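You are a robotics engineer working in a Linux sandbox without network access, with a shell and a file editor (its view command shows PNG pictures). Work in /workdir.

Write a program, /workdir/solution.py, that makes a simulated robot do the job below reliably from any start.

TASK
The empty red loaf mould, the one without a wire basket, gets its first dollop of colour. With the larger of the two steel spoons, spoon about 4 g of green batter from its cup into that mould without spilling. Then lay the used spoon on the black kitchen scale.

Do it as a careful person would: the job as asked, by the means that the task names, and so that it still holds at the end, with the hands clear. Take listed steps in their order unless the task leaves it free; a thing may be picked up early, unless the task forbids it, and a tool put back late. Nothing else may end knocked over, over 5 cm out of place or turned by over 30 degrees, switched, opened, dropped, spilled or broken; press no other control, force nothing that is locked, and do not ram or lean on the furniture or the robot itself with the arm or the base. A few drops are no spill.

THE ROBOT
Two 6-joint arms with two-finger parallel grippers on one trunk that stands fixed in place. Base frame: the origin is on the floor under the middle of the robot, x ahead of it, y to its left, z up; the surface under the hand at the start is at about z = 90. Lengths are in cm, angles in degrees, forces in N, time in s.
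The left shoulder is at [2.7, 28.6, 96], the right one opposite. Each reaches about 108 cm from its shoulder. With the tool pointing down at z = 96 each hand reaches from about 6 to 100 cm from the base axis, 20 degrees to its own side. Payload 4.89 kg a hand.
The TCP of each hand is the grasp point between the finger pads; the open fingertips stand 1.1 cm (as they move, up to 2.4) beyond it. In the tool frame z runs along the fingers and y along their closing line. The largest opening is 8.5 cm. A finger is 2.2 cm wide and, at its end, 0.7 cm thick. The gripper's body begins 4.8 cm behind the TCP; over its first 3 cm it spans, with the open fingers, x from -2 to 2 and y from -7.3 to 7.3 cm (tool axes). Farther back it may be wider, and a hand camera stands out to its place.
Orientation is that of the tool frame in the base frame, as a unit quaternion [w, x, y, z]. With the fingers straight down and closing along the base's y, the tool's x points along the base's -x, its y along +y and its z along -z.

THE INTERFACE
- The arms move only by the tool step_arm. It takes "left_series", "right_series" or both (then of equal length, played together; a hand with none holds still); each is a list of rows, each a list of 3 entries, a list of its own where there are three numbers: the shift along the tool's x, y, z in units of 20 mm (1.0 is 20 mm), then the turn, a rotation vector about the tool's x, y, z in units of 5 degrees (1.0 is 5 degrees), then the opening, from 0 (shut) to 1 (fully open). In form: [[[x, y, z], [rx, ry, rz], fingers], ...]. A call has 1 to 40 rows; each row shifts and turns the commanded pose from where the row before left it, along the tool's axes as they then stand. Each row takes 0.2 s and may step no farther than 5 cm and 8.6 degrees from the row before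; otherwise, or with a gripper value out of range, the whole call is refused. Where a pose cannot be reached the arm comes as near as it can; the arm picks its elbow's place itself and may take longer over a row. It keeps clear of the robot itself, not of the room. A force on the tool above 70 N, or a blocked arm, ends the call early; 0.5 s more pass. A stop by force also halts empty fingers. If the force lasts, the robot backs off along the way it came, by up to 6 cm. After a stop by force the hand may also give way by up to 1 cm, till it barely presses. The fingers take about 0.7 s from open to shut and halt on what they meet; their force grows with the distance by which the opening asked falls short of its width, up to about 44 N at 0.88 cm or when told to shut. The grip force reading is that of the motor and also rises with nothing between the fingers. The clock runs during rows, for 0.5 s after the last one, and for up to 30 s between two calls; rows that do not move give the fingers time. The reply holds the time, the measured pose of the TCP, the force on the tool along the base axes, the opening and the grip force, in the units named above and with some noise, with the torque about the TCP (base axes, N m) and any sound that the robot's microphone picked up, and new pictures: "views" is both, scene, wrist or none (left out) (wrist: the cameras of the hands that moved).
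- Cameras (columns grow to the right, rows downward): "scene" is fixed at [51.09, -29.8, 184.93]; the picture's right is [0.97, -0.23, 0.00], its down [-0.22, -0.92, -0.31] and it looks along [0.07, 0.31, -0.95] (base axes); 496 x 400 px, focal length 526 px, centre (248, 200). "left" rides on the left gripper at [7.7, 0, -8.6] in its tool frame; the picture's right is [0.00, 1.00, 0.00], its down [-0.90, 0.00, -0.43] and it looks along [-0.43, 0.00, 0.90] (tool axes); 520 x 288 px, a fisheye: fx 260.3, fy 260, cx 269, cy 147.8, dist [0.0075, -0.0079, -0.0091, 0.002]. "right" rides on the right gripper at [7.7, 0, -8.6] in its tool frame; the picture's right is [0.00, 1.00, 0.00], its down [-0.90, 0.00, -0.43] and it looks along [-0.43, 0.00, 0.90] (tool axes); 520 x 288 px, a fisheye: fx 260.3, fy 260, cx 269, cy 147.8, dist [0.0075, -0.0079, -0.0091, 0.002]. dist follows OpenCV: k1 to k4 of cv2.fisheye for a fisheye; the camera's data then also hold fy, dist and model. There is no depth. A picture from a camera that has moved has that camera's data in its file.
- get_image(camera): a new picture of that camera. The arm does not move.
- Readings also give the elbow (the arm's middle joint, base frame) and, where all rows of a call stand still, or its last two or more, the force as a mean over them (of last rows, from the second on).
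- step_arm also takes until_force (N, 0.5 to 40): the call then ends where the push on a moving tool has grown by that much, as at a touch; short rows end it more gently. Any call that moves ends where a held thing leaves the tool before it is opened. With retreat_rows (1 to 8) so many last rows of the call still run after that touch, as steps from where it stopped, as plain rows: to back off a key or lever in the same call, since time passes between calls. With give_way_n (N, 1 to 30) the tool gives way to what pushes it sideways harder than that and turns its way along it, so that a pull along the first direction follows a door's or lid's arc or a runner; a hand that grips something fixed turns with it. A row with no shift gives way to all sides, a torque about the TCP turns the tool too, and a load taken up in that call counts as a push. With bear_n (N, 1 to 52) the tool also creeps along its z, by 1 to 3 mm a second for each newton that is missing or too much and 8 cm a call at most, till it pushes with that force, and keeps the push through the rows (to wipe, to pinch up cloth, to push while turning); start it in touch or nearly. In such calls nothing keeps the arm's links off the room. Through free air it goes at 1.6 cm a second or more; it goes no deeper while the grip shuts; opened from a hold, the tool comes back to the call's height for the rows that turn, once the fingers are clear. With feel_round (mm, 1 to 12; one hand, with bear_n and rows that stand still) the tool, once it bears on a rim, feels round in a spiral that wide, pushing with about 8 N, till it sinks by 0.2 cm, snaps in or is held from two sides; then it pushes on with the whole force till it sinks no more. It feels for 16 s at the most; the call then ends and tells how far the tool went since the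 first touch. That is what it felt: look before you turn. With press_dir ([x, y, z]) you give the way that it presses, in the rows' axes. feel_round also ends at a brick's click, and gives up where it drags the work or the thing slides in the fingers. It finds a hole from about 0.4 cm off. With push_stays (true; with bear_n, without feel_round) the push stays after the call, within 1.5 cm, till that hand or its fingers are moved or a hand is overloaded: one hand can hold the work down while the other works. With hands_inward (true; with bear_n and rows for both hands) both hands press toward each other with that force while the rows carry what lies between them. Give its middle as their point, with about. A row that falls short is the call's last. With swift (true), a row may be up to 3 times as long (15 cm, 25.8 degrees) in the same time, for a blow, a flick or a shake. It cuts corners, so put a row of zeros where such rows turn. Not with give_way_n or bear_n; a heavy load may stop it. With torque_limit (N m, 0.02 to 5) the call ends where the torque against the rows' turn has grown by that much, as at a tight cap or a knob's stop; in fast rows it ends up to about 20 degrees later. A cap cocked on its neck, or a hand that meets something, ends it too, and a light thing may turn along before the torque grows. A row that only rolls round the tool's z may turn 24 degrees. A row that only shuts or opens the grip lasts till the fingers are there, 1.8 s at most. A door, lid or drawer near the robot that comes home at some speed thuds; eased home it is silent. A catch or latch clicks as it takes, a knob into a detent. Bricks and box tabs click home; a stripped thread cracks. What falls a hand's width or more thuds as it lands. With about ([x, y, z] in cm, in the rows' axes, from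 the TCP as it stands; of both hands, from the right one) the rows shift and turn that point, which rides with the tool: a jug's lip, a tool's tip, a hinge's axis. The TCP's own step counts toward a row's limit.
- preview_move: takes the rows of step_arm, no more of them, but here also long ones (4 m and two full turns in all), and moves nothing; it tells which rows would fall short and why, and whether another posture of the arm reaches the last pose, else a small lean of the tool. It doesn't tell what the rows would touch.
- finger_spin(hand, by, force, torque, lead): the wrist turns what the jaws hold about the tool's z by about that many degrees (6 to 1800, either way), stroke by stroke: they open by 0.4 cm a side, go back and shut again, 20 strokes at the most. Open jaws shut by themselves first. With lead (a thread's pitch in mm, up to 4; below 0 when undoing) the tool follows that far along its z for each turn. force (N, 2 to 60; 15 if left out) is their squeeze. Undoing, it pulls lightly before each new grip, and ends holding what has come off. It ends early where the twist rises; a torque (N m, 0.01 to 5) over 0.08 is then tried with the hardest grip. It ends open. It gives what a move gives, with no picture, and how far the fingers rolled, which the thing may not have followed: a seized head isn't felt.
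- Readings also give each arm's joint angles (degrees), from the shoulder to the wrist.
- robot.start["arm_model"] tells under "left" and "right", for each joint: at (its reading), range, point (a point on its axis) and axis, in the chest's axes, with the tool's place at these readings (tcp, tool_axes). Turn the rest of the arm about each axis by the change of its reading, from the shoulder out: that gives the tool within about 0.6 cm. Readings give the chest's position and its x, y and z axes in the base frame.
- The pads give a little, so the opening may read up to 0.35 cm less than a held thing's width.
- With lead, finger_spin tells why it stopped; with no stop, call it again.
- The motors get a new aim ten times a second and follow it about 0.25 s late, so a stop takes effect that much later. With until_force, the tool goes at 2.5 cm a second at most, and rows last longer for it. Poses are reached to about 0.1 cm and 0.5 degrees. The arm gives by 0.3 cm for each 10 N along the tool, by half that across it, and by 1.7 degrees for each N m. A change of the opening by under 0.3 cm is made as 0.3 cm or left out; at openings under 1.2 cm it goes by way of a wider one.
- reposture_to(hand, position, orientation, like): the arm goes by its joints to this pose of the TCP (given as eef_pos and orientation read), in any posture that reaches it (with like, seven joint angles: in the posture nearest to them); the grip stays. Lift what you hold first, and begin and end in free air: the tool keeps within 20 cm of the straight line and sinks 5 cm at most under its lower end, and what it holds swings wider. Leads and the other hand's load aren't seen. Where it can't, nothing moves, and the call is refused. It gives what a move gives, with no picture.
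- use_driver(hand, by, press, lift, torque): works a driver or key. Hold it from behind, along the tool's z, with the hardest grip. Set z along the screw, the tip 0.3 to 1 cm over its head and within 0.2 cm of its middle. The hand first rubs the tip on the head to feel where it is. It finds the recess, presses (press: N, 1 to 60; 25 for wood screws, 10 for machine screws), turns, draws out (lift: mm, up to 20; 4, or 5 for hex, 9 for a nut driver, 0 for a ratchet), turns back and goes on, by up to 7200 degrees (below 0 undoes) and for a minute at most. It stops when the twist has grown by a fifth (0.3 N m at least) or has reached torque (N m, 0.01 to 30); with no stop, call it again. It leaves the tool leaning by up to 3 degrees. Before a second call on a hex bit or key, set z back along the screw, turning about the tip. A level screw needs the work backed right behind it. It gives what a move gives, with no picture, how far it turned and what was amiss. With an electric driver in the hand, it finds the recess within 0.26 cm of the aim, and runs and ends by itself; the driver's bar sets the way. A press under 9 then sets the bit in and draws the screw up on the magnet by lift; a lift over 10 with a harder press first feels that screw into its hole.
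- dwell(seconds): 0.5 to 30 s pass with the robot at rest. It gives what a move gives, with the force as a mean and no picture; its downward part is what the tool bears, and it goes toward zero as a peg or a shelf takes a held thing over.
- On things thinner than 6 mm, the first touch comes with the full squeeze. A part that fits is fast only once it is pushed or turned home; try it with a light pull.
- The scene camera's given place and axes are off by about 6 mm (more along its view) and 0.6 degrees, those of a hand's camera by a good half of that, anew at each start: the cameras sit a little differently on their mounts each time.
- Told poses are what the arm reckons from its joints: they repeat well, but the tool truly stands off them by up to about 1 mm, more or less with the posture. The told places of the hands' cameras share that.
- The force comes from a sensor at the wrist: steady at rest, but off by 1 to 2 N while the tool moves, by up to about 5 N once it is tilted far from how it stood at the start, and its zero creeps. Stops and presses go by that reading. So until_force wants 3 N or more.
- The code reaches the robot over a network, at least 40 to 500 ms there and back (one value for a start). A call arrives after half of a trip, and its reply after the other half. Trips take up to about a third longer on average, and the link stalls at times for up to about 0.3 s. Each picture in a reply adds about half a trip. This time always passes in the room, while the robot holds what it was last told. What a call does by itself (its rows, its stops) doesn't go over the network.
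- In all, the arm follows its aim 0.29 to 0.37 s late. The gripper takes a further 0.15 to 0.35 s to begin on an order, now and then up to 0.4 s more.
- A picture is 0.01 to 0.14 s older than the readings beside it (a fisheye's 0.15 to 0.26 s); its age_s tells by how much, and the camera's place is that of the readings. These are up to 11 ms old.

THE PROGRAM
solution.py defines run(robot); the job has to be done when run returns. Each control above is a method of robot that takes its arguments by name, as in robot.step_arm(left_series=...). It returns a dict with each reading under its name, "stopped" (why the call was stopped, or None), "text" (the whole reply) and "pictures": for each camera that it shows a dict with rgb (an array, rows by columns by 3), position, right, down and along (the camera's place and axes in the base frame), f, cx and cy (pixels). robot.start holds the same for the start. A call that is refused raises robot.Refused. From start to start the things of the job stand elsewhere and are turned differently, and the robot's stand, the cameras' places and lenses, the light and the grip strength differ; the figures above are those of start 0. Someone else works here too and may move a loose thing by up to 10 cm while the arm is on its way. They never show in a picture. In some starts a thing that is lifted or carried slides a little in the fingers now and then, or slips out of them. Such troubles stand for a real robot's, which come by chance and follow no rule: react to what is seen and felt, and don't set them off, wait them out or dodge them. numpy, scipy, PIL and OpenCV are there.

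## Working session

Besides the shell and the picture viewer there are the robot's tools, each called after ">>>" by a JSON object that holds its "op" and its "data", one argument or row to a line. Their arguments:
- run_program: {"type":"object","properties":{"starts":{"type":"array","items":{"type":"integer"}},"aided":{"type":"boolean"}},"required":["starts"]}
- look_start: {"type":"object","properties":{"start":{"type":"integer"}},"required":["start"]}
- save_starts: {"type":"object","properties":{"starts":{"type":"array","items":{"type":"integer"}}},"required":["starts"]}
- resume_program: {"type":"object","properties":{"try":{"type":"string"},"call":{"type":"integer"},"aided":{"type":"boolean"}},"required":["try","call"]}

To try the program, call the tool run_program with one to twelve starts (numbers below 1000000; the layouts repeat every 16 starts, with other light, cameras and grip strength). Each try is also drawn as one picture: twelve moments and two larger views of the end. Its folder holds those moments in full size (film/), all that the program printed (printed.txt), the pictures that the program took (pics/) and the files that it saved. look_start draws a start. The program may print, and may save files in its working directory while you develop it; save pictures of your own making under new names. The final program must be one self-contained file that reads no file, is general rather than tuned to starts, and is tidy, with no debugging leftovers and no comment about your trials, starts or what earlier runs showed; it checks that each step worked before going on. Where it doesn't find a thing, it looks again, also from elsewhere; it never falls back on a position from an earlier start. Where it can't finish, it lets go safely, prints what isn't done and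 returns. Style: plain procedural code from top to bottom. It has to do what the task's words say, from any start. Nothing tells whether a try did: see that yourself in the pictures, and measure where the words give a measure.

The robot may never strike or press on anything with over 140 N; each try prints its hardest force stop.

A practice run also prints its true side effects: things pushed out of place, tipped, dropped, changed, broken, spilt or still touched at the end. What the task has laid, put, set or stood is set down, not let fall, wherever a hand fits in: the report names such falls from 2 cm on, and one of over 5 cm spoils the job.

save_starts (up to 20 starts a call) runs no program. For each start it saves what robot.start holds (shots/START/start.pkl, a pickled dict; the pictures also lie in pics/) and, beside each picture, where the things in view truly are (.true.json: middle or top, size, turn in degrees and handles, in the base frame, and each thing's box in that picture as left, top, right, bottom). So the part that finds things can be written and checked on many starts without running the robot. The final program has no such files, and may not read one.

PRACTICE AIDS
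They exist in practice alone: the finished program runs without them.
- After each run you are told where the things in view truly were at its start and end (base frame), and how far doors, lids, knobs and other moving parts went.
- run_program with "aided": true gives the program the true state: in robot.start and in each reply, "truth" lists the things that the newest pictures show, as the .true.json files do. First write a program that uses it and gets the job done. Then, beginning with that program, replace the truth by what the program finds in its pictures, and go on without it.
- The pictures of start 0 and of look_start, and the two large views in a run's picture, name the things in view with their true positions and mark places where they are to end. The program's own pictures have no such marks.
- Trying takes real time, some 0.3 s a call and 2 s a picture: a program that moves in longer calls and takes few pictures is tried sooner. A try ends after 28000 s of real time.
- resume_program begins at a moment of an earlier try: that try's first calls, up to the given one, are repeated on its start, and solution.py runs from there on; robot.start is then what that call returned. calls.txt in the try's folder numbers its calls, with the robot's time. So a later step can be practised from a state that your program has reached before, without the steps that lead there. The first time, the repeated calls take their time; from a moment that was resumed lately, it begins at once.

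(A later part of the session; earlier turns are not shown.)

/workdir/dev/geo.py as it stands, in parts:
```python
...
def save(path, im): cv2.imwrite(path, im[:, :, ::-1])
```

View /workdir/v/a.png

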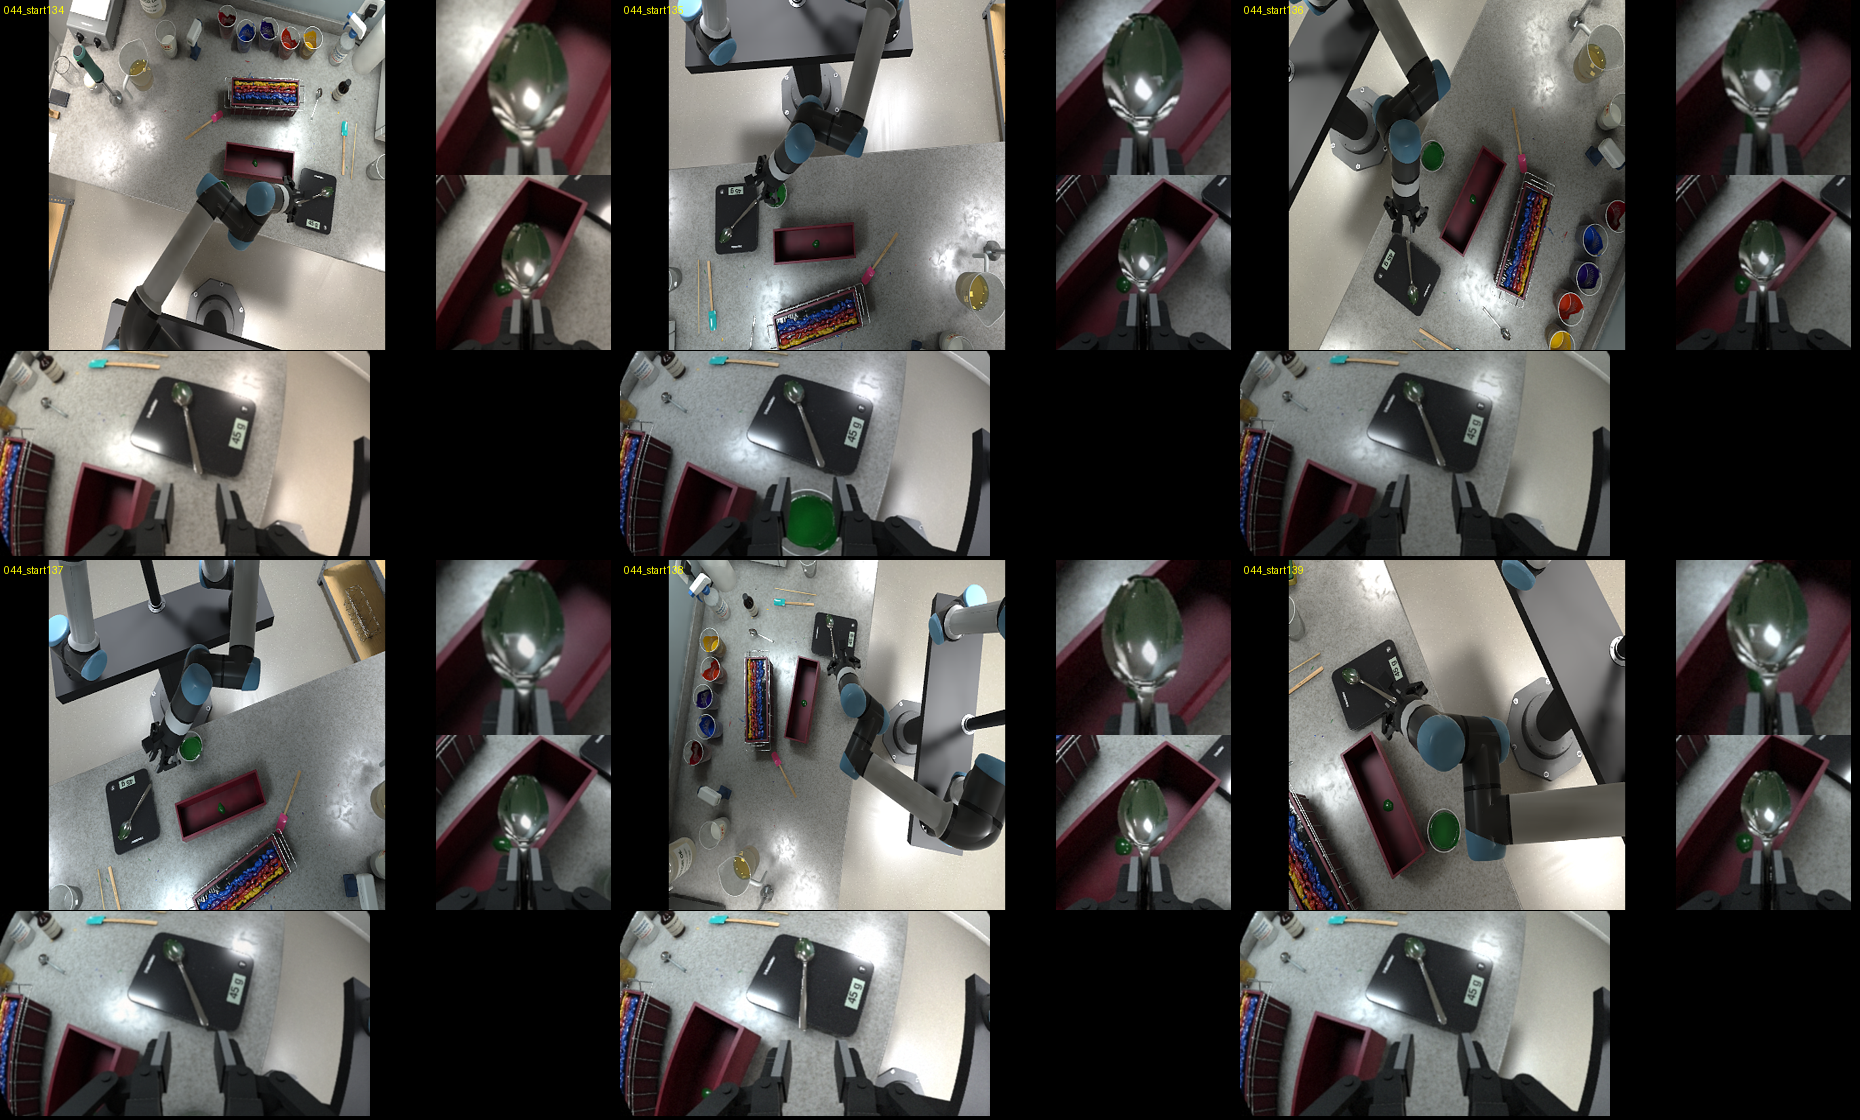

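>>> {"op": "run_program", "data": {
  "starts": [1140,1141,1142,1143,1144,1145,1146,1147,1148,1149,1150,1151]
}}

```text
start 1140: the program ran to its end; ended at 149 s after 50 calls; force stops 0; side effects: none; picture: runs/045_start1140/film.png
truly, at the start (base frame, cm): spoon middle [80.8, 50.6, 90.9], turned 131.0 degrees; cup of green batter middle [69.4, 7.3, 95.0], turned -161.0 degrees; empty loaf mould middle [87.9, 1.0, 94.7], turned -91.0 degrees; kitchen scale pan top [76.8, -27.0, 91.8], turned -90.0 degrees; kitchen scale tare button middle [66.4, -32.5, 91.9], slid to -0.0 (shut 0.0, open 0.2); kitchen scale middle [75.0, -27.0, 90.9], turned -90.0 degrees
truly, at the end (base frame, cm): spoon middle [75.7, -25.8, 92.7], turned -49.0 degrees; cup of green batter middle [69.4, 7.3, 95.0], turned -161.0 degrees; empty loaf mould middle [87.9, 1.0, 94.7], turned -91.0 degrees; kitchen scale pan top [76.8, -27.0, 91.8], turned -90.0 degrees; kitchen scale middle [75.0, -27.0, 90.9], turned -90.0 degrees; kitchen scale tare button middle [66.4, -32.5, 91.9], slid to -0.0 (shut 0.0, open 0.2); wire basket middle [106.4, 5.2, 95.7], turned -79.0 degrees; rainbow soap loaf middle [106.5, 5.0, 95.2]; loaf mould middle [106.5, 5.0, 95.3], turned -79.0 degrees
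truly, parts that move: kitchen scale tare button slides from 0 (shut) to 2 (open) mm: -0 at the start, -0 to -0 on the way, -0 at the end; top left drawer unit drawer slides from 0 (shut) to 475 (open) mm: 0 at the start, 0 to 0 on the way, 0 at the end; dial turns from 0 (shut) to 355 (open) degrees: 0 at the start, 0 to 0 on the way, 0 at the end; second left drawer unit drawer slides from 0 (shut) to 475 (open) mm: 0 at the start, 0 to 0 on the way, 0 at the end
Setback: the spoon is no longer where it was seen
The spoon holds about 4.4 g of batter.
The batter is in the mould and the spoon lies on the scale.

start 1141: the program ran to its end; ended at 286 s after 107 calls; force stops 0; side effects: none; picture: runs/045_start1141/film.png
truly, at the start (base frame, cm): spoon middle [63.6, 46.0, 90.9], turned 42.0 degrees; cup of green batter middle [63.3, 18.0, 95.0], turned -171.0 degrees; empty loaf mould middle [85.0, 5.0, 94.7], turned -90.0 degrees; kitchen scale pan top [76.8, -27.0, 91.8], turned -90.0 degrees; kitchen scale tare button middle [66.4, -32.5, 91.9], slid to -0.0 (shut 0.0, open 0.2); kitchen scale middle [75.0, -27.0, 90.9], turned -90.0 degrees
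truly, at the end (base frame, cm): spoon middle [76.1, -25.6, 92.7], turned -60.0 degrees; cup of green batter middle [63.3, 18.0, 95.0], turned -171.0 degrees; empty loaf mould middle [85.0, 5.0, 94.7], turned -90.0 degrees; kitchen scale pan top [76.8, -27.0, 91.8], turned -90.0 degrees; kitchen scale middle [75.0, -27.0, 90.9], turned -90.0 degrees; kitchen scale tare button middle [66.4, -32.5, 91.9], slid to -0.0 (shut 0.0, open 0.2); wire basket middle [106.4, 5.2, 95.7], turned -79.0 degrees; rainbow soap loaf middle [106.5, 4.9, 95.2]; loaf mould middle [106.5, 5.0, 95.3], turned -79.0 degrees
truly, parts that move: kitchen scale tare button slides from 0 (shut) to 2 (open) mm: -0 at the start, -0 to -0 on the way, -0 at the end; top left drawer unit drawer slides from 0 (shut) to 475 (open) mm: 0 at the start, 0 to 0 on the way, 0 at the end; second left drawer unit drawer slides from 0 (shut) to 475 (open) mm: 0 at the start, 0 to 0 on the way, 0 at the end; emulsifying disc turns from 0 (shut) to 360 (open) degrees: 0 at the start, 0 to 0 on the way, 0 at the end
Setback: the spoon has slipped out of the fingers
Setback: the spoon has slipped out of the fingers
Setback: the spoon has slipped out of the fingers
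The spoon holds about 3.9 g of batter.
The batter is in the mould and the spoon lies on the scale.

start 1142: the program ran to its end; ended at 228 s after 87 calls; force stops 0; side effects: none; picture: runs/045_start1142/film.png
truly, at the start (base frame, cm): spoon middle [74.3, 46.2, 90.9], turned 14.0 degrees; cup of green batter middle [66.8, 12.3, 95.0], turned -42.0 degrees; empty loaf mould middle [81.7, -2.3, 94.7], turned -84.0 degrees; kitchen scale pan top [76.8, -32.0, 91.8], turned -90.0 degrees; kitchen scale tare button middle [66.4, -37.5, 91.9], slid to -0.0 (shut 0.0, open 0.2)
truly, at the end (base frame, cm): spoon middle [76.2, -30.9, 92.7], turned -61.0 degrees; cup of green batter middle [66.8, 12.3, 95.0], turned -42.0 degrees; empty loaf mould middle [81.7, -2.3, 94.7], turned -84.0 degrees; kitchen scale pan top [76.8, -32.0, 91.8], turned -90.0 degrees; kitchen scale middle [75.0, -32.0, 90.9], turned -90.0 degrees; kitchen scale tare button middle [66.4, -37.5, 91.9], slid to -0.0 (shut 0.0, open 0.2); wire basket middle [106.4, 0.2, 95.7], turned -79.0 degrees; rainbow soap loaf middle [106.5, -0.1, 95.2]; loaf mould middle [106.5, 0.0, 95.3], turned -79.0 degrees; teal spatula spoon middle [98.0, -42.5, 90.4], turned 6.0 degrees
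truly, parts that move: kitchen scale tare button slides from 0 (shut) to 2 (open) mm: -0 at the start, -0 to -0 on the way, -0 at the end; key of the stick blender slides from 0 (shut) to 3 (open) mm: -0 at the start, -0 to -0 on the way, -0 at the end; top left drawer unit drawer slides from 0 (shut) to 475 (open) mm: 0 at the start, 0 to 0 on the way, 0 at the end; dial turns from 0 (shut) to 355 (open) degrees: 0 at the start, 0 to 0 on the way, 0 at the end; second left drawer unit drawer slides from 0 (shut) to 475 (open) mm: 0 at the start, 0 to 0 on the way, 0 at the end
Setback: the spoon has slipped out of the fingers
Setback: the spoon has slipped out of the fingers
The spoon holds about 4.4 g of batter.
The batter is in the mould and the spoon lies on the scale.

start 1143: the program ran to its end; ended at 181 s after 56 calls; force stops 0; side effects: none; picture: runs/045_start1143/film.png
truly, at the start (base frame, cm): spoon middle [90.7, 48.2, 90.9], turned 31.0 degrees; cup of green batter middle [69.3, -9.2, 95.0], turned 135.0 degrees; empty loaf mould middle [85.0, 5.0, 94.7], turned -90.0 degrees; kitchen scale pan top [76.8, -27.0, 91.8], turned -90.0 degrees; kitchen scale tare button middle [66.4, -32.5, 91.9], slid to -0.0 (shut 0.0, open 0.2); kitchen scale middle [75.0, -27.0, 90.9], turned -90.0 degrees
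truly, at the end (base frame, cm): spoon middle [75.4, -25.3, 92.7], turned -50.0 degrees; cup of green batter middle [69.3, -9.2, 95.0], turned 135.0 degrees; empty loaf mould middle [85.0, 5.0, 94.7], turned -90.0 degrees; kitchen scale pan top [76.8, -27.0, 91.8], turned -90.0 degrees; kitchen scale middle [75.0, -27.0, 90.9], turned -90.0 degrees; kitchen scale tare button middle [66.4, -32.5, 91.9], slid to -0.0 (shut 0.0, open 0.2); wire basket middle [106.4, 5.2, 95.7], turned -79.0 degrees; rainbow soap loaf middle [106.5, 5.0, 95.2]; loaf mould middle [106.5, 5.0, 95.3], turned -79.0 degrees
truly, parts that move: kitchen scale tare button slides from 0 (shut) to 2 (open) mm: -0 at the start, -0 to -0 on the way, -0 at the end; dial turns from 0 (shut) to 355 (open) degrees: 0 at the start, 0 to 0 on the way, 0 at the end; top left drawer unit drawer slides from 0 (shut) to 475 (open) mm: 0 at the start, 0 to 0 on the way, 0 at the end; hot plate stir dial turns from 0 (shut) to 180 (open) degrees: 0 at the start, 0 to 0 on the way, 0 at the end; castor oil pump slides from 0 (shut) to 22 (open) mm: -0 at the start, -0 to -0 on the way, -0 at the end; second left drawer unit drawer slides from 0 (shut) to 475 (open) mm: 0 at the start, 0 to 0 on the way, 0 at the end
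Setback: the spoon is no longer where it was seen
The spoon holds about 3.9 g of batter.
The batter is in the mould and the spoon lies on the scale.

start 1144: the program ran to its end; ended at 173 s after 57 calls; force stops 0; side effects: none; picture: runs/045_start1144/film.png
truly, at the start (base frame, cm): spoon middle [94.1, 46.2, 90.9], turned 22.0 degrees; cup of green batter middle [65.6, 8.0, 95.0], turned 17.0 degrees; empty loaf mould middle [85.0, 5.0, 94.7], turned -90.0 degrees; kitchen scale pan top [76.8, -27.0, 91.8], turned -90.0 degrees; kitchen scale tare button middle [66.4, -32.5, 91.9], slid to -0.0 (shut 0.0, open 0.2); kitchen scale middle [75.0, -27.0, 90.9], turned -90.0 degrees
truly, at the end (base frame, cm): spoon middle [75.9, -25.8, 92.7], turned -50.0 degrees; cup of green batter middle [65.6, 8.0, 95.0], turned 17.0 degrees; empty loaf mould middle [85.0, 5.0, 94.7], turned -90.0 degrees; kitchen scale pan top [76.8, -27.0, 91.8], turned -90.0 degrees; kitchen scale middle [75.0, -27.0, 90.9], turned -90.0 degrees; kitchen scale tare button middle [66.4, -32.5, 91.9], slid to -0.0 (shut 0.0, open 0.2); wire basket middle [106.4, 5.2, 95.7], turned -79.0 degrees; rainbow soap loaf middle [106.5, 4.9, 95.2]; loaf mould middle [106.5, 5.0, 95.3], turned -79.0 degrees; teal spatula spoon middle [98.0, -37.5, 90.4], turned 6.0 degrees
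truly, parts that move: kitchen scale tare button slides from 0 (shut) to 2 (open) mm: -0 at the start, -0 to -0 on the way, -0 at the end; dial turns from 0 (shut) to 355 (open) degrees: 0 at the start, 0 to 0 on the way, 0 at the end; top left drawer unit drawer slides from 0 (shut) to 475 (open) mm: 0 at the start, 0 to 0 on the way, 0 at the end; castor oil pump slides from 0 (shut) to 22 (open) mm: -0 at the start, -0 to -0 on the way, -0 at the end
Setback: the spoon is no longer where it was seen
The spoon holds about 3.5 g of batter.
The batter is in the mould and the spoon lies on the scale.

start 1145: the program ran to its end; ended at 126 s after 39 calls; force stops 0; side effects: none; picture: runs/045_start1145/film.png
truly, at the start (base frame, cm): spoon middle [69.1, 53.1, 90.9], turned -42.0 degrees; cup of green batter middle [60.9, -0.4, 95.0], turned 20.0 degrees; empty loaf mould middle [80.0, 5.0, 94.7], turned -90.0 degrees; kitchen scale pan top [71.8, -27.0, 91.8], turned -90.0 degrees; kitchen scale tare button middle [61.4, -32.5, 91.9], slid to -0.0 (shut 0.0, open 0.2); kitchen scale middle [70.0, -27.0, 90.9], turned -90.0 degrees
truly, at the end (base frame, cm): spoon middle [71.4, -26.2, 92.7], turned -50.0 degrees; cup of green batter middle [60.9, -0.4, 95.0], turned 20.0 degrees; empty loaf mould middle [80.0, 5.0, 94.7], turned -90.0 degrees; kitchen scale pan top [71.8, -27.0, 91.8], turned -90.0 degrees; kitchen scale middle [70.0, -27.0, 90.9], turned -90.0 degrees; kitchen scale tare button middle [61.4, -32.5, 91.9], slid to -0.0 (shut 0.0, open 0.2); wire basket middle [101.4, 5.2, 95.7], turned -79.0 degrees; rainbow soap loaf middle [101.5, 4.9, 95.2]; loaf mould middle [101.5, 5.0, 95.3], turned -79.0 degrees
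truly, parts that move: kitchen scale tare button slides from 0 (shut) to 2 (open) mm: -0 at the start, -0 to -0 on the way, -0 at the end; top left drawer unit drawer slides from 0 (shut) to 475 (open) mm: 0 at the start, 0 to 0 on the way, 0 at the end; dial turns from 0 (shut) to 355 (open) degrees: 0 at the start, 0 to 0 on the way, 0 at the end; second left drawer unit drawer slides from 0 (shut) to 475 (open) mm: 0 at the start, 0 to 0 on the way, 0 at the end
The spoon holds about 4.1 g of batter.
The batter is in the mould and the spoon lies on the scale.

start 1146: the program ran to its end; ended at 214 s after 72 calls; force stops 0; side effects: none; picture: runs/045_start1146/film.png
truly, at the start (base frame, cm): spoon middle [77.1, 56.3, 90.9], turned -177.0 degrees; cup of green batter middle [56.0, 5.0, 95.0], turned 93.0 degrees; empty loaf mould middle [80.9, 6.6, 94.7], turned 87.0 degrees; kitchen scale pan top [71.8, -22.0, 91.8], turned -90.0 degrees; kitchen scale tare button middle [61.4, -27.5, 91.9], slid to -0.0 (shut 0.0, open 0.2); kitchen scale middle [70.0, -22.0, 90.9], turned -90.0 degrees
truly, at the end (base frame, cm): spoon middle [71.1, -20.5, 92.7], turned -50.0 degrees; cup of green batter middle [55.6, 4.2, 95.0], turned 100.0 degrees; empty loaf mould middle [80.9, 6.6, 94.7], turned 87.0 degrees; kitchen scale pan top [71.8, -22.0, 91.8], turned -90.0 degrees; kitchen scale middle [70.0, -22.0, 90.9], turned -90.0 degrees; kitchen scale tare button middle [61.4, -27.5, 91.9], slid to -0.0 (shut 0.0, open 0.2); lid middle [60.0, -90.5, 110.6], turned -110.0 degrees; wire basket middle [101.4, 10.2, 95.7], turned -79.0 degrees; rainbow soap loaf middle [101.5, 9.9, 95.2]; loaf mould middle [101.5, 10.0, 95.3], turned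 -79.0 degrees
truly, parts that move: kitchen scale tare button slides from 0 (shut) to 2 (open) mm: -0 at the start, -0 to -0 on the way, -0 at the end; top left drawer unit drawer slides from 0 (shut) to 475 (open) mm: 0 at the start, 0 to 0 on the way, 0 at the end; dial turns from 0 (shut) to 355 (open) degrees: 0 at the start, 0 to 0 on the way, 0 at the end; second left drawer unit drawer slides from 0 (shut) to 475 (open) mm: 0 at the start, 0 to 0 on the way, 0 at the end; hot plate stir dial turns from 0 (shut) to 180 (open) degrees: 0 at the start, 0 to 0 on the way, 0 at the end
Setback: the spoon is no longer where it was seen
Setback: the spoon has slipped out of the fingers
The spoon holds about 4.4 g of batter.
The batter is in the mould and the spoon lies on the scale.

start 1147: the program ran to its end; ended at 151 s after 52 calls; force stops 0; side effects: none; picture: runs/045_start1147/film.png
truly, at the start (base frame, cm): spoon middle [59.3, 22.3, 90.9], turned 88.0 degrees; cup of green batter middle [69.6, 15.5, 95.0], turned 94.0 degrees; empty loaf mould middle [82.5, 2.4, 94.7], turned 95.0 degrees; kitchen scale pan top [76.8, -27.0, 91.8], turned -90.0 degrees; kitchen scale tare button middle [66.4, -32.5, 91.9], slid to -0.0 (shut 0.0, open 0.2); kitchen scale middle [75.0, -27.0, 90.9], turned -90.0 degrees
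truly, at the end (base frame, cm): spoon middle [76.0, -26.0, 92.7], turned -50.0 degrees; cup of green batter middle [69.6, 15.5, 95.0], turned 94.0 degrees; empty loaf mould middle [82.5, 2.4, 94.7], turned 95.0 degrees; kitchen scale pan top [76.8, -27.0, 91.8], turned -90.0 degrees; kitchen scale middle [75.0, -27.0, 90.9], turned -90.0 degrees; kitchen scale tare button middle [66.4, -32.5, 91.9], slid to -0.0 (shut 0.0, open 0.2); wire basket middle [106.4, 5.2, 95.7], turned -79.0 degrees; rainbow soap loaf middle [106.5, 4.9, 95.2]; loaf mould middle [106.5, 5.0, 95.3], turned -79.0 degrees
truly, parts that move: kitchen scale tare button slides from 0 (shut) to 2 (open) mm: -0 at the start, -0 to -0 on the way, -0 at the end; left bench cupboard door turns from 0 (shut) to 108 (open) degrees: 0 at the start, 0 to 0 on the way, 0 at the end
Setback: the spoon is no longer where it was seen
The spoon holds about 3.7 g of batter.
The batter is in the mould and the spoon lies on the scale.

start 1148: the program ran to its end; ended at 142 s after 48 calls; force stops 0; side effects: none; picture: runs/045_start1148/film.png
truly, at the start (base frame, cm): spoon middle [72.2, 35.8, 90.9], turned 55.0 degrees; cup of green batter middle [61.0, 12.2, 95.0], turned -17.0 degrees; empty loaf mould middle [82.0, 1.7, 94.7], turned 91.0 degrees; kitchen scale pan top [76.8, -27.0, 91.8], turned -90.0 degrees; kitchen scale tare button middle [66.4, -32.5, 91.9], slid to -0.0 (shut 0.0, open 0.2)
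truly, at the end (base frame, cm): spoon middle [76.2, -25.9, 92.7], turned -51.0 degrees; cup of green batter middle [61.0, 12.2, 95.0], turned -17.0 degrees; empty loaf mould middle [82.0, 1.7, 94.7], turned 91.0 degrees; kitchen scale pan top [76.8, -27.0, 91.8], turned -90.0 degrees; kitchen scale middle [75.0, -27.0, 90.9], turned -90.0 degrees; kitchen scale tare button middle [66.4, -32.5, 91.9], slid to -0.0 (shut 0.0, open 0.2); wire basket middle [106.4, 5.2, 95.7], turned -79.0 degrees; rainbow soap loaf middle [106.5, 4.9, 95.2]; loaf mould middle [106.5, 5.0, 95.3], turned -79.0 degrees
truly, parts that move: kitchen scale tare button slides from 0 (shut) to 2 (open) mm: -0 at the start, -0 to -0 on the way, -0 at the end; key of the stick blender slides from 0 (shut) to 3 (open) mm: -0 at the start, -0 to -0 on the way, -0 at the end; top left drawer unit drawer slides from 0 (shut) to 475 (open) mm: 0 at the start, 0 to 0 on the way, 0 at the end
The spoon holds about 3.8 g of batter.
The batter is in the mould and the spoon lies on the scale.

start 1149: the program ran to its end; ended at 102 s after 35 calls; force stops 0; side effects: none; picture: runs/045_start1149/film.png
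truly, at the start (base frame, cm): spoon middle [72.0, 46.1, 90.9], turned -38.0 degrees; cup of green batter middle [66.1, 12.1, 95.0], turned -167.0 degrees; empty loaf mould middle [90.0, 10.0, 94.7], turned -90.0 degrees; kitchen scale pan top [81.8, -22.0, 91.8], turned -90.0 degrees; kitchen scale tare button middle [71.4, -27.5, 91.9], slid to -0.0 (shut 0.0, open 0.2); kitchen scale middle [80.0, -22.0, 90.9], turned -90.0 degrees
truly, at the end (base frame, cm): spoon middle [81.1, -20.6, 92.7], turned -60.0 degrees; cup of green batter middle [66.1, 12.1, 95.0], turned -167.0 degrees; empty loaf mould middle [90.0, 10.0, 94.7], turned -90.0 degrees; kitchen scale pan top [81.8, -22.0, 91.8], turned -90.0 degrees; kitchen scale middle [80.0, -22.0, 90.9], turned -90.0 degrees; kitchen scale tare button middle [71.4, -27.5, 91.9], slid to -0.0 (shut 0.0, open 0.2)
truly, parts that move: kitchen scale tare button slides from 0 (shut) to 2 (open) mm: -0 at the start, -0 to -0 on the way, -0 at the end; top left drawer unit drawer slides from 0 (shut) to 475 (open) mm: 0 at the start, 0 to 0 on the way, 0 at the end
The spoon holds about 3.8 g of batter.
The batter is in the mould and the spoon lies on the scale.

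start 1150: the program ran to its end; ended at 241 s after 84 calls; force stops 0; side effects: something was spilt; picture: runs/045_start1150/film.png
truly, at the start (base frame, cm): spoon middle [62.6, 52.8, 90.9], turned 127.0 degrees; cup of green batter middle [61.7, -7.0, 95.0], turned -110.0 degrees; empty loaf mould middle [88.5, 1.7, 94.7], turned -92.0 degrees; kitchen scale pan top [76.8, -27.0, 91.8], turned -90.0 degrees; kitchen scale tare button middle [66.4, -32.5, 91.9], slid to -0.0 (shut 0.0, open 0.2); kitchen scale middle [75.0, -27.0, 90.9], turned -90.0 degrees
truly, at the end (base frame, cm): spoon middle [76.1, -25.9, 92.7], turned -60.0 degrees; cup of green batter middle [61.7, -7.0, 95.0], turned -110.0 degrees; empty loaf mould middle [88.5, 1.7, 94.7], turned -92.0 degrees; kitchen scale pan top [76.8, -27.0, 91.8], turned -90.0 degrees; kitchen scale middle [75.0, -27.0, 90.9], turned -90.0 degrees; kitchen scale tare button middle [66.4, -32.5, 91.9], slid to -0.0 (shut 0.0, open 0.2); wire basket middle [106.4, 5.2, 95.7], turned -79.0 degrees; rainbow soap loaf middle [106.5, 4.9, 95.2]; loaf mould middle [106.5, 5.0, 95.3], turned -79.0 degrees; teal spatula spoon middle [98.0, -37.5, 90.4], turned 6.0 degrees
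truly, parts that move: kitchen scale tare button slides from 0 (shut) to 2 (open) mm: -0 at the start, -0 to -0 on the way, -0 at the end; top left drawer unit drawer slides from 0 (shut) to 475 (open) mm: 0 at the start, 0 to 0 on the way, 0 at the end; emulsifying disc turns from 0 (shut) to 360 (open) degrees: 0 at the start, 0 to 0 on the way, 0 at the end; second left drawer unit drawer slides from 0 (shut) to 475 (open) mm: 0 at the start, 0 to 0 on the way, 0 at the end; dial turns from 0 (shut) to 355 (open) degrees: 0 at the start, 0 to 0 on the way, 0 at the end
Setback: the spoon has turned on its side in the fingers
The spoon holds about 3.8 g of batter.
The batter is in the mould and the spoon lies on the scale.

start 1151: the program ran to its end; ended at 232 s after 78 calls; force stops 0; side effects: none; picture: runs/045_start1151/film.png
truly, at the start (base frame, cm): spoon middle [65.5, 34.7, 90.9], turned 40.0 degrees; cup of green batter middle [65.3, -4.5, 95.0], turned 3.0 degrees; empty loaf mould middle [84.8, -2.6, 94.7], turned 103.0 degrees; kitchen scale pan top [76.8, -32.0, 91.8], turned -90.0 degrees; kitchen scale tare button middle [66.4, -37.5, 91.9], slid to -0.0 (shut 0.0, open 0.2)
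truly, at the end (base frame, cm): spoon middle [76.3, -30.6, 92.7], turned -61.0 degrees; cup of green batter middle [65.3, -4.5, 95.0], turned 3.0 degrees; empty loaf mould middle [84.8, -2.6, 94.7], turned 103.0 degrees; kitchen scale pan top [76.8, -32.0, 91.8], turned -90.0 degrees; kitchen scale middle [75.0, -32.0, 90.9], turned -90.0 degrees; kitchen scale tare button middle [66.4, -37.5, 91.9], slid to -0.0 (shut 0.0, open 0.2); wire basket middle [106.4, 0.2, 95.7], turned -79.0 degrees; rainbow soap loaf middle [106.5, -0.1, 95.2]; loaf mould middle [106.5, 0.0, 95.3], turned -79.0 degrees; teal spatula spoon middle [98.0, -42.5, 90.4], turned 6.0 degrees
truly, parts that move: kitchen scale tare button slides from 0 (shut) to 2 (open) mm: -0 at the start, -0 to -0 on the way, -0 at the end; top left drawer unit drawer slides from 0 (shut) to 475 (open) mm: 0 at the start, 0 to 0 on the way, 0 at the end
Setback: the spoon is no longer where it was seen
Setback: the spoon has slipped out of the fingers
The spoon holds about 4.0 g of batter.
Giving up: no batter is to be seen in the mould
Not done: spooning the batter into the mould.
```

```bash
cd /workdir && for s in 1150 1151; do echo == $s; cut -c1-170 runs/045_start$s/calls.txt; ls runs/045_start$s/pics | grep png | tr '\n' ' '; done
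```

```text
== 1150
1 3.3 s step_arm
2 3.4 s get_image
3 10.8 s step_arm
4 11.5 s get_image
5 16.2 s step_arm
6 17.0 s get_image
7 19.9 s step_arm
8 20.3 s get_image
9 27.4 s step_arm
10 30.1 s step_arm
11 31.5 s get_image
12 38.8 s step_arm
13 40.5 s step_arm
14 44.3 s step_arm
15 45.2 s step_arm
16 47.2 s step_arm
17 48.5 s step_arm
18 55.8 s step_arm
19 59.4 s step_arm
20 60.5 s dwell
21 62.4 s step_arm
22 64.3 s step_arm
23 67.0 s step_arm
24 70.0 s step_arm
25 71.7 s step_arm
26 75.6 s step_arm
27 76.5 s step_arm
28 78.5 s step_arm
29 79.8 s step_arm
30 80.9 s step_arm
31 86.2 s step_arm
32 89.3 s step_arm
33 91.6 s step_arm
34 95.7 s step_arm
35 98.5 s step_arm
36 101.7 s step_arm
37 103.9 s step_arm
38 108.0 s step_arm
39 110.1 s step_arm
40 113.2 s step_arm
41 115.5 s step_arm
42 119.6 s step_arm
43 121.7 s step_arm
44 124.9 s step_arm
45 127.2 s step_arm
46 131.2 s step_arm
47 135.7 s step_arm
48 139.1 s step_arm
49 141.4 s step_arm
50 145.4 s step_arm
51 147.9 s step_arm
52 151.4 s step_arm
53 153.7 s step_arm
54 157.8 s step_arm
55 158.7 s step_arm
56 163.2 s step_arm
57 165.9 s step_arm
58 167.0 s dwell
59 168.4 s step_arm
60 169.5 s dwell
61 171.6 s step_arm
62 173.4 s step_arm
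63 176.5 s step_arm
64 180.1 s step_arm
65 181.8 s step_arm
66 185.8 s step_arm
67 186.7 s step_arm
68 188.6 s step_arm
69 189.8 s step_arm
70 190.9 s step_arm
71 196.2 s step_arm
72 199.4 s step_arm
73 201.7 s step_arm
74 205.8 s step_arm
75 209.8 s step_arm
76 219.0 s step_arm
77 222.5 s step_arm
78 227.0 s step_arm
79 228.9 s step_arm
80 232.4 s step_arm
81 233.5 s dwell
82 235.6 s step_arm
83 237.5 s step_arm
84 240.8 s step_arm
000_left.png 000_right.png 000_scene.png 002_scene.png 003_left.png 005_scene.png 006_left.png 007_scene.png 008_left.png 009_scene.png 010_left.png 012_left.png 013_scene.png 016_left.png 029_left.png 032_left.png 038_left.png 040_left.png 045_left.png 046_left.png 051_left.png 052_left.png 056_left.png 058_left.png 062_left.png 063_left.png 067_left.png 069_left.png 073_left.png 084_left.png 086_left.png 092_left.png 093_left.png 097_left.png 098_left.png 101_left.png 103_left.png 110_left.png == 1151
1 3.0 s step_arm
2 3.1 s get_image
3 10.5 s step_arm
4 11.1 s get_image
5 16.0 s step_arm
6 16.8 s get_image
7 19.5 s step_arm
8 20.0 s get_image
9 26.0 s step_arm
10 27.0 s get_image
11 36.1 s step_arm
12 37.6 s step_arm
13 39.3 s step_arm
14 41.0 s step_arm
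15 42.9 s step_arm
16 51.6 s step_arm
17 53.5 s step_arm
18 56.0 s step_arm
19 57.2 s get_image
20 66.1 s step_arm
21 67.8 s step_arm
22 69.5 s step_arm
23 73.5 s step_arm
24 74.4 s step_arm
25 76.7 s step_arm
26 78.0 s step_arm
27 82.2 s step_arm
28 83.3 s dwell
29 85.4 s step_arm
30 87.3 s step_arm
31 94.0 s step_arm
32 95.7 s get_image
33 104.1 s step_arm
34 105.4 s step_arm
35 107.7 s step_arm
36 110.0 s step_arm
37 112.1 s step_arm
38 113.6 s step_arm
39 122.0 s step_arm
40 123.6 s get_image
41 130.7 s step_arm
42 132.4 s step_arm
43 136.5 s step_arm
44 137.4 s step_arm
45 139.5 s step_arm
46 140.8 s step_arm
47 147.9 s step_arm
48 151.5 s step_arm
49 152.7 s dwell
50 154.8 s step_arm
51 156.7 s step_arm
52 159.4 s step_arm
53 162.6 s step_arm
54 164.3 s step_arm
55 168.1 s step_arm
56 169.1 s step_arm
57 171.0 s step_arm
58 172.3 s step_arm
59 173.4 s step_arm
60 177.9 s step_arm
61 181.1 s step_arm
62 183.3 s step_arm
63 187.5 s step_arm
64 191.8 s step_arm
65 201.3 s step_arm
66 205.4 s step_arm
67 207.7 s step_arm
68 209.4 s step_arm
69 210.5 s step_arm
70 214.3 s step_arm
71 216.8 s step_arm
72 219.6 s step_arm
73 220.7 s dwell
74 223.2 s step_arm
75 224.3 s dwell
76 226.3 s step_arm
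77 228.4 s step_arm
78 231.6 s step_arm
000_left.png 000_right.png 000_scene.png 002_scene.png 003_left.png 005_scene.png 006_left.png 007_scene.png 008_left.png 009_scene.png 010_left.png 012_scene.png 016_left.png 022_left.png 023_left.png 024_scene.png 028_left.png 040_left.png 042_scene.png 051_left.png 053_scene.png 056_left.png 069_left.png 071_left.png 077_left.png 078_left.png 082_left.png 084_left.png 087_left.png 088_left.png 089_left.png 091_left.png 101_left.png 
```

View /workdir/runs/045_start1151/film.png

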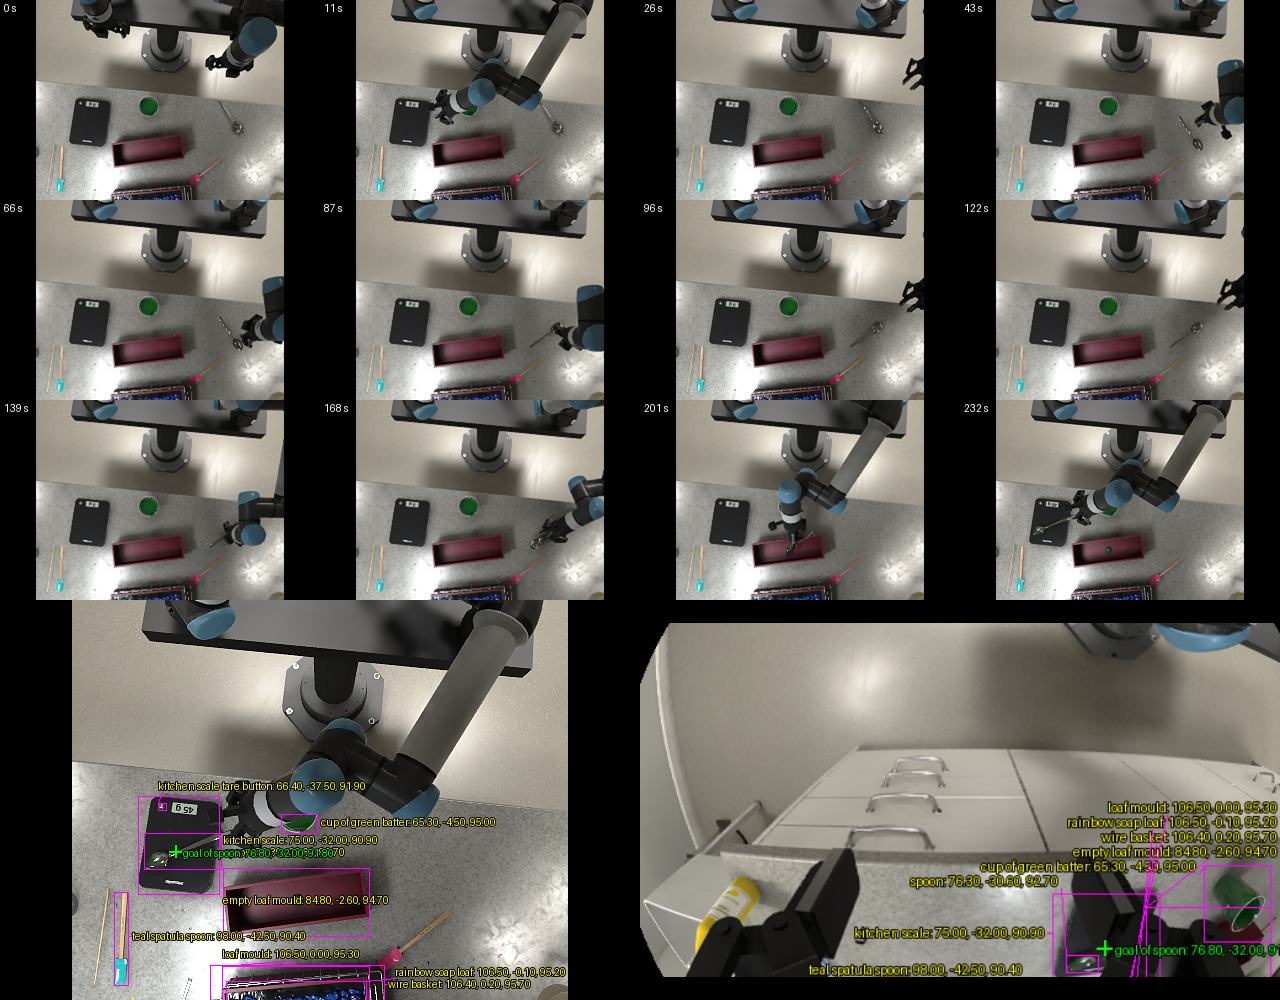

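```bash
cd /workdir && python3 - <<'E'
from PIL import Image, ImageDraw
d='runs/045_start1151/pics/'
ns=['082','084','087','088','089','091']
W=Image.new('RGB',(3*624,2*346))
for k,n in enumerate(ns):
    im=Image.open(d+n+'_left.png').convert('RGB').resize((624,346),Image.BICUBIC); ImageDraw.Draw(im).text((4,4),n,fill=(255,255,0)); W.paste(im,(624*(k%3),346*(k//3)))
W.save('v/a.png')
d='runs/045_start1150/pics/'
ns=['038','040','045','046','051','052','056','058','062','063','067','069','073','084','086','092','093','097']
W=Image.new('RGB',(6*300,3*288))
for k,n in enumerate(ns):
    im=Image.open(d+n+'_left.png').convert('RGB').crop((120,0,420,288)); ImageDraw.Draw(im).text((4,4),n,fill=(255,255,0)); W.paste(im,(300*(k%6),288*(k//6)))
W.save('v/b.png')
E
```

```text
(no output)
```

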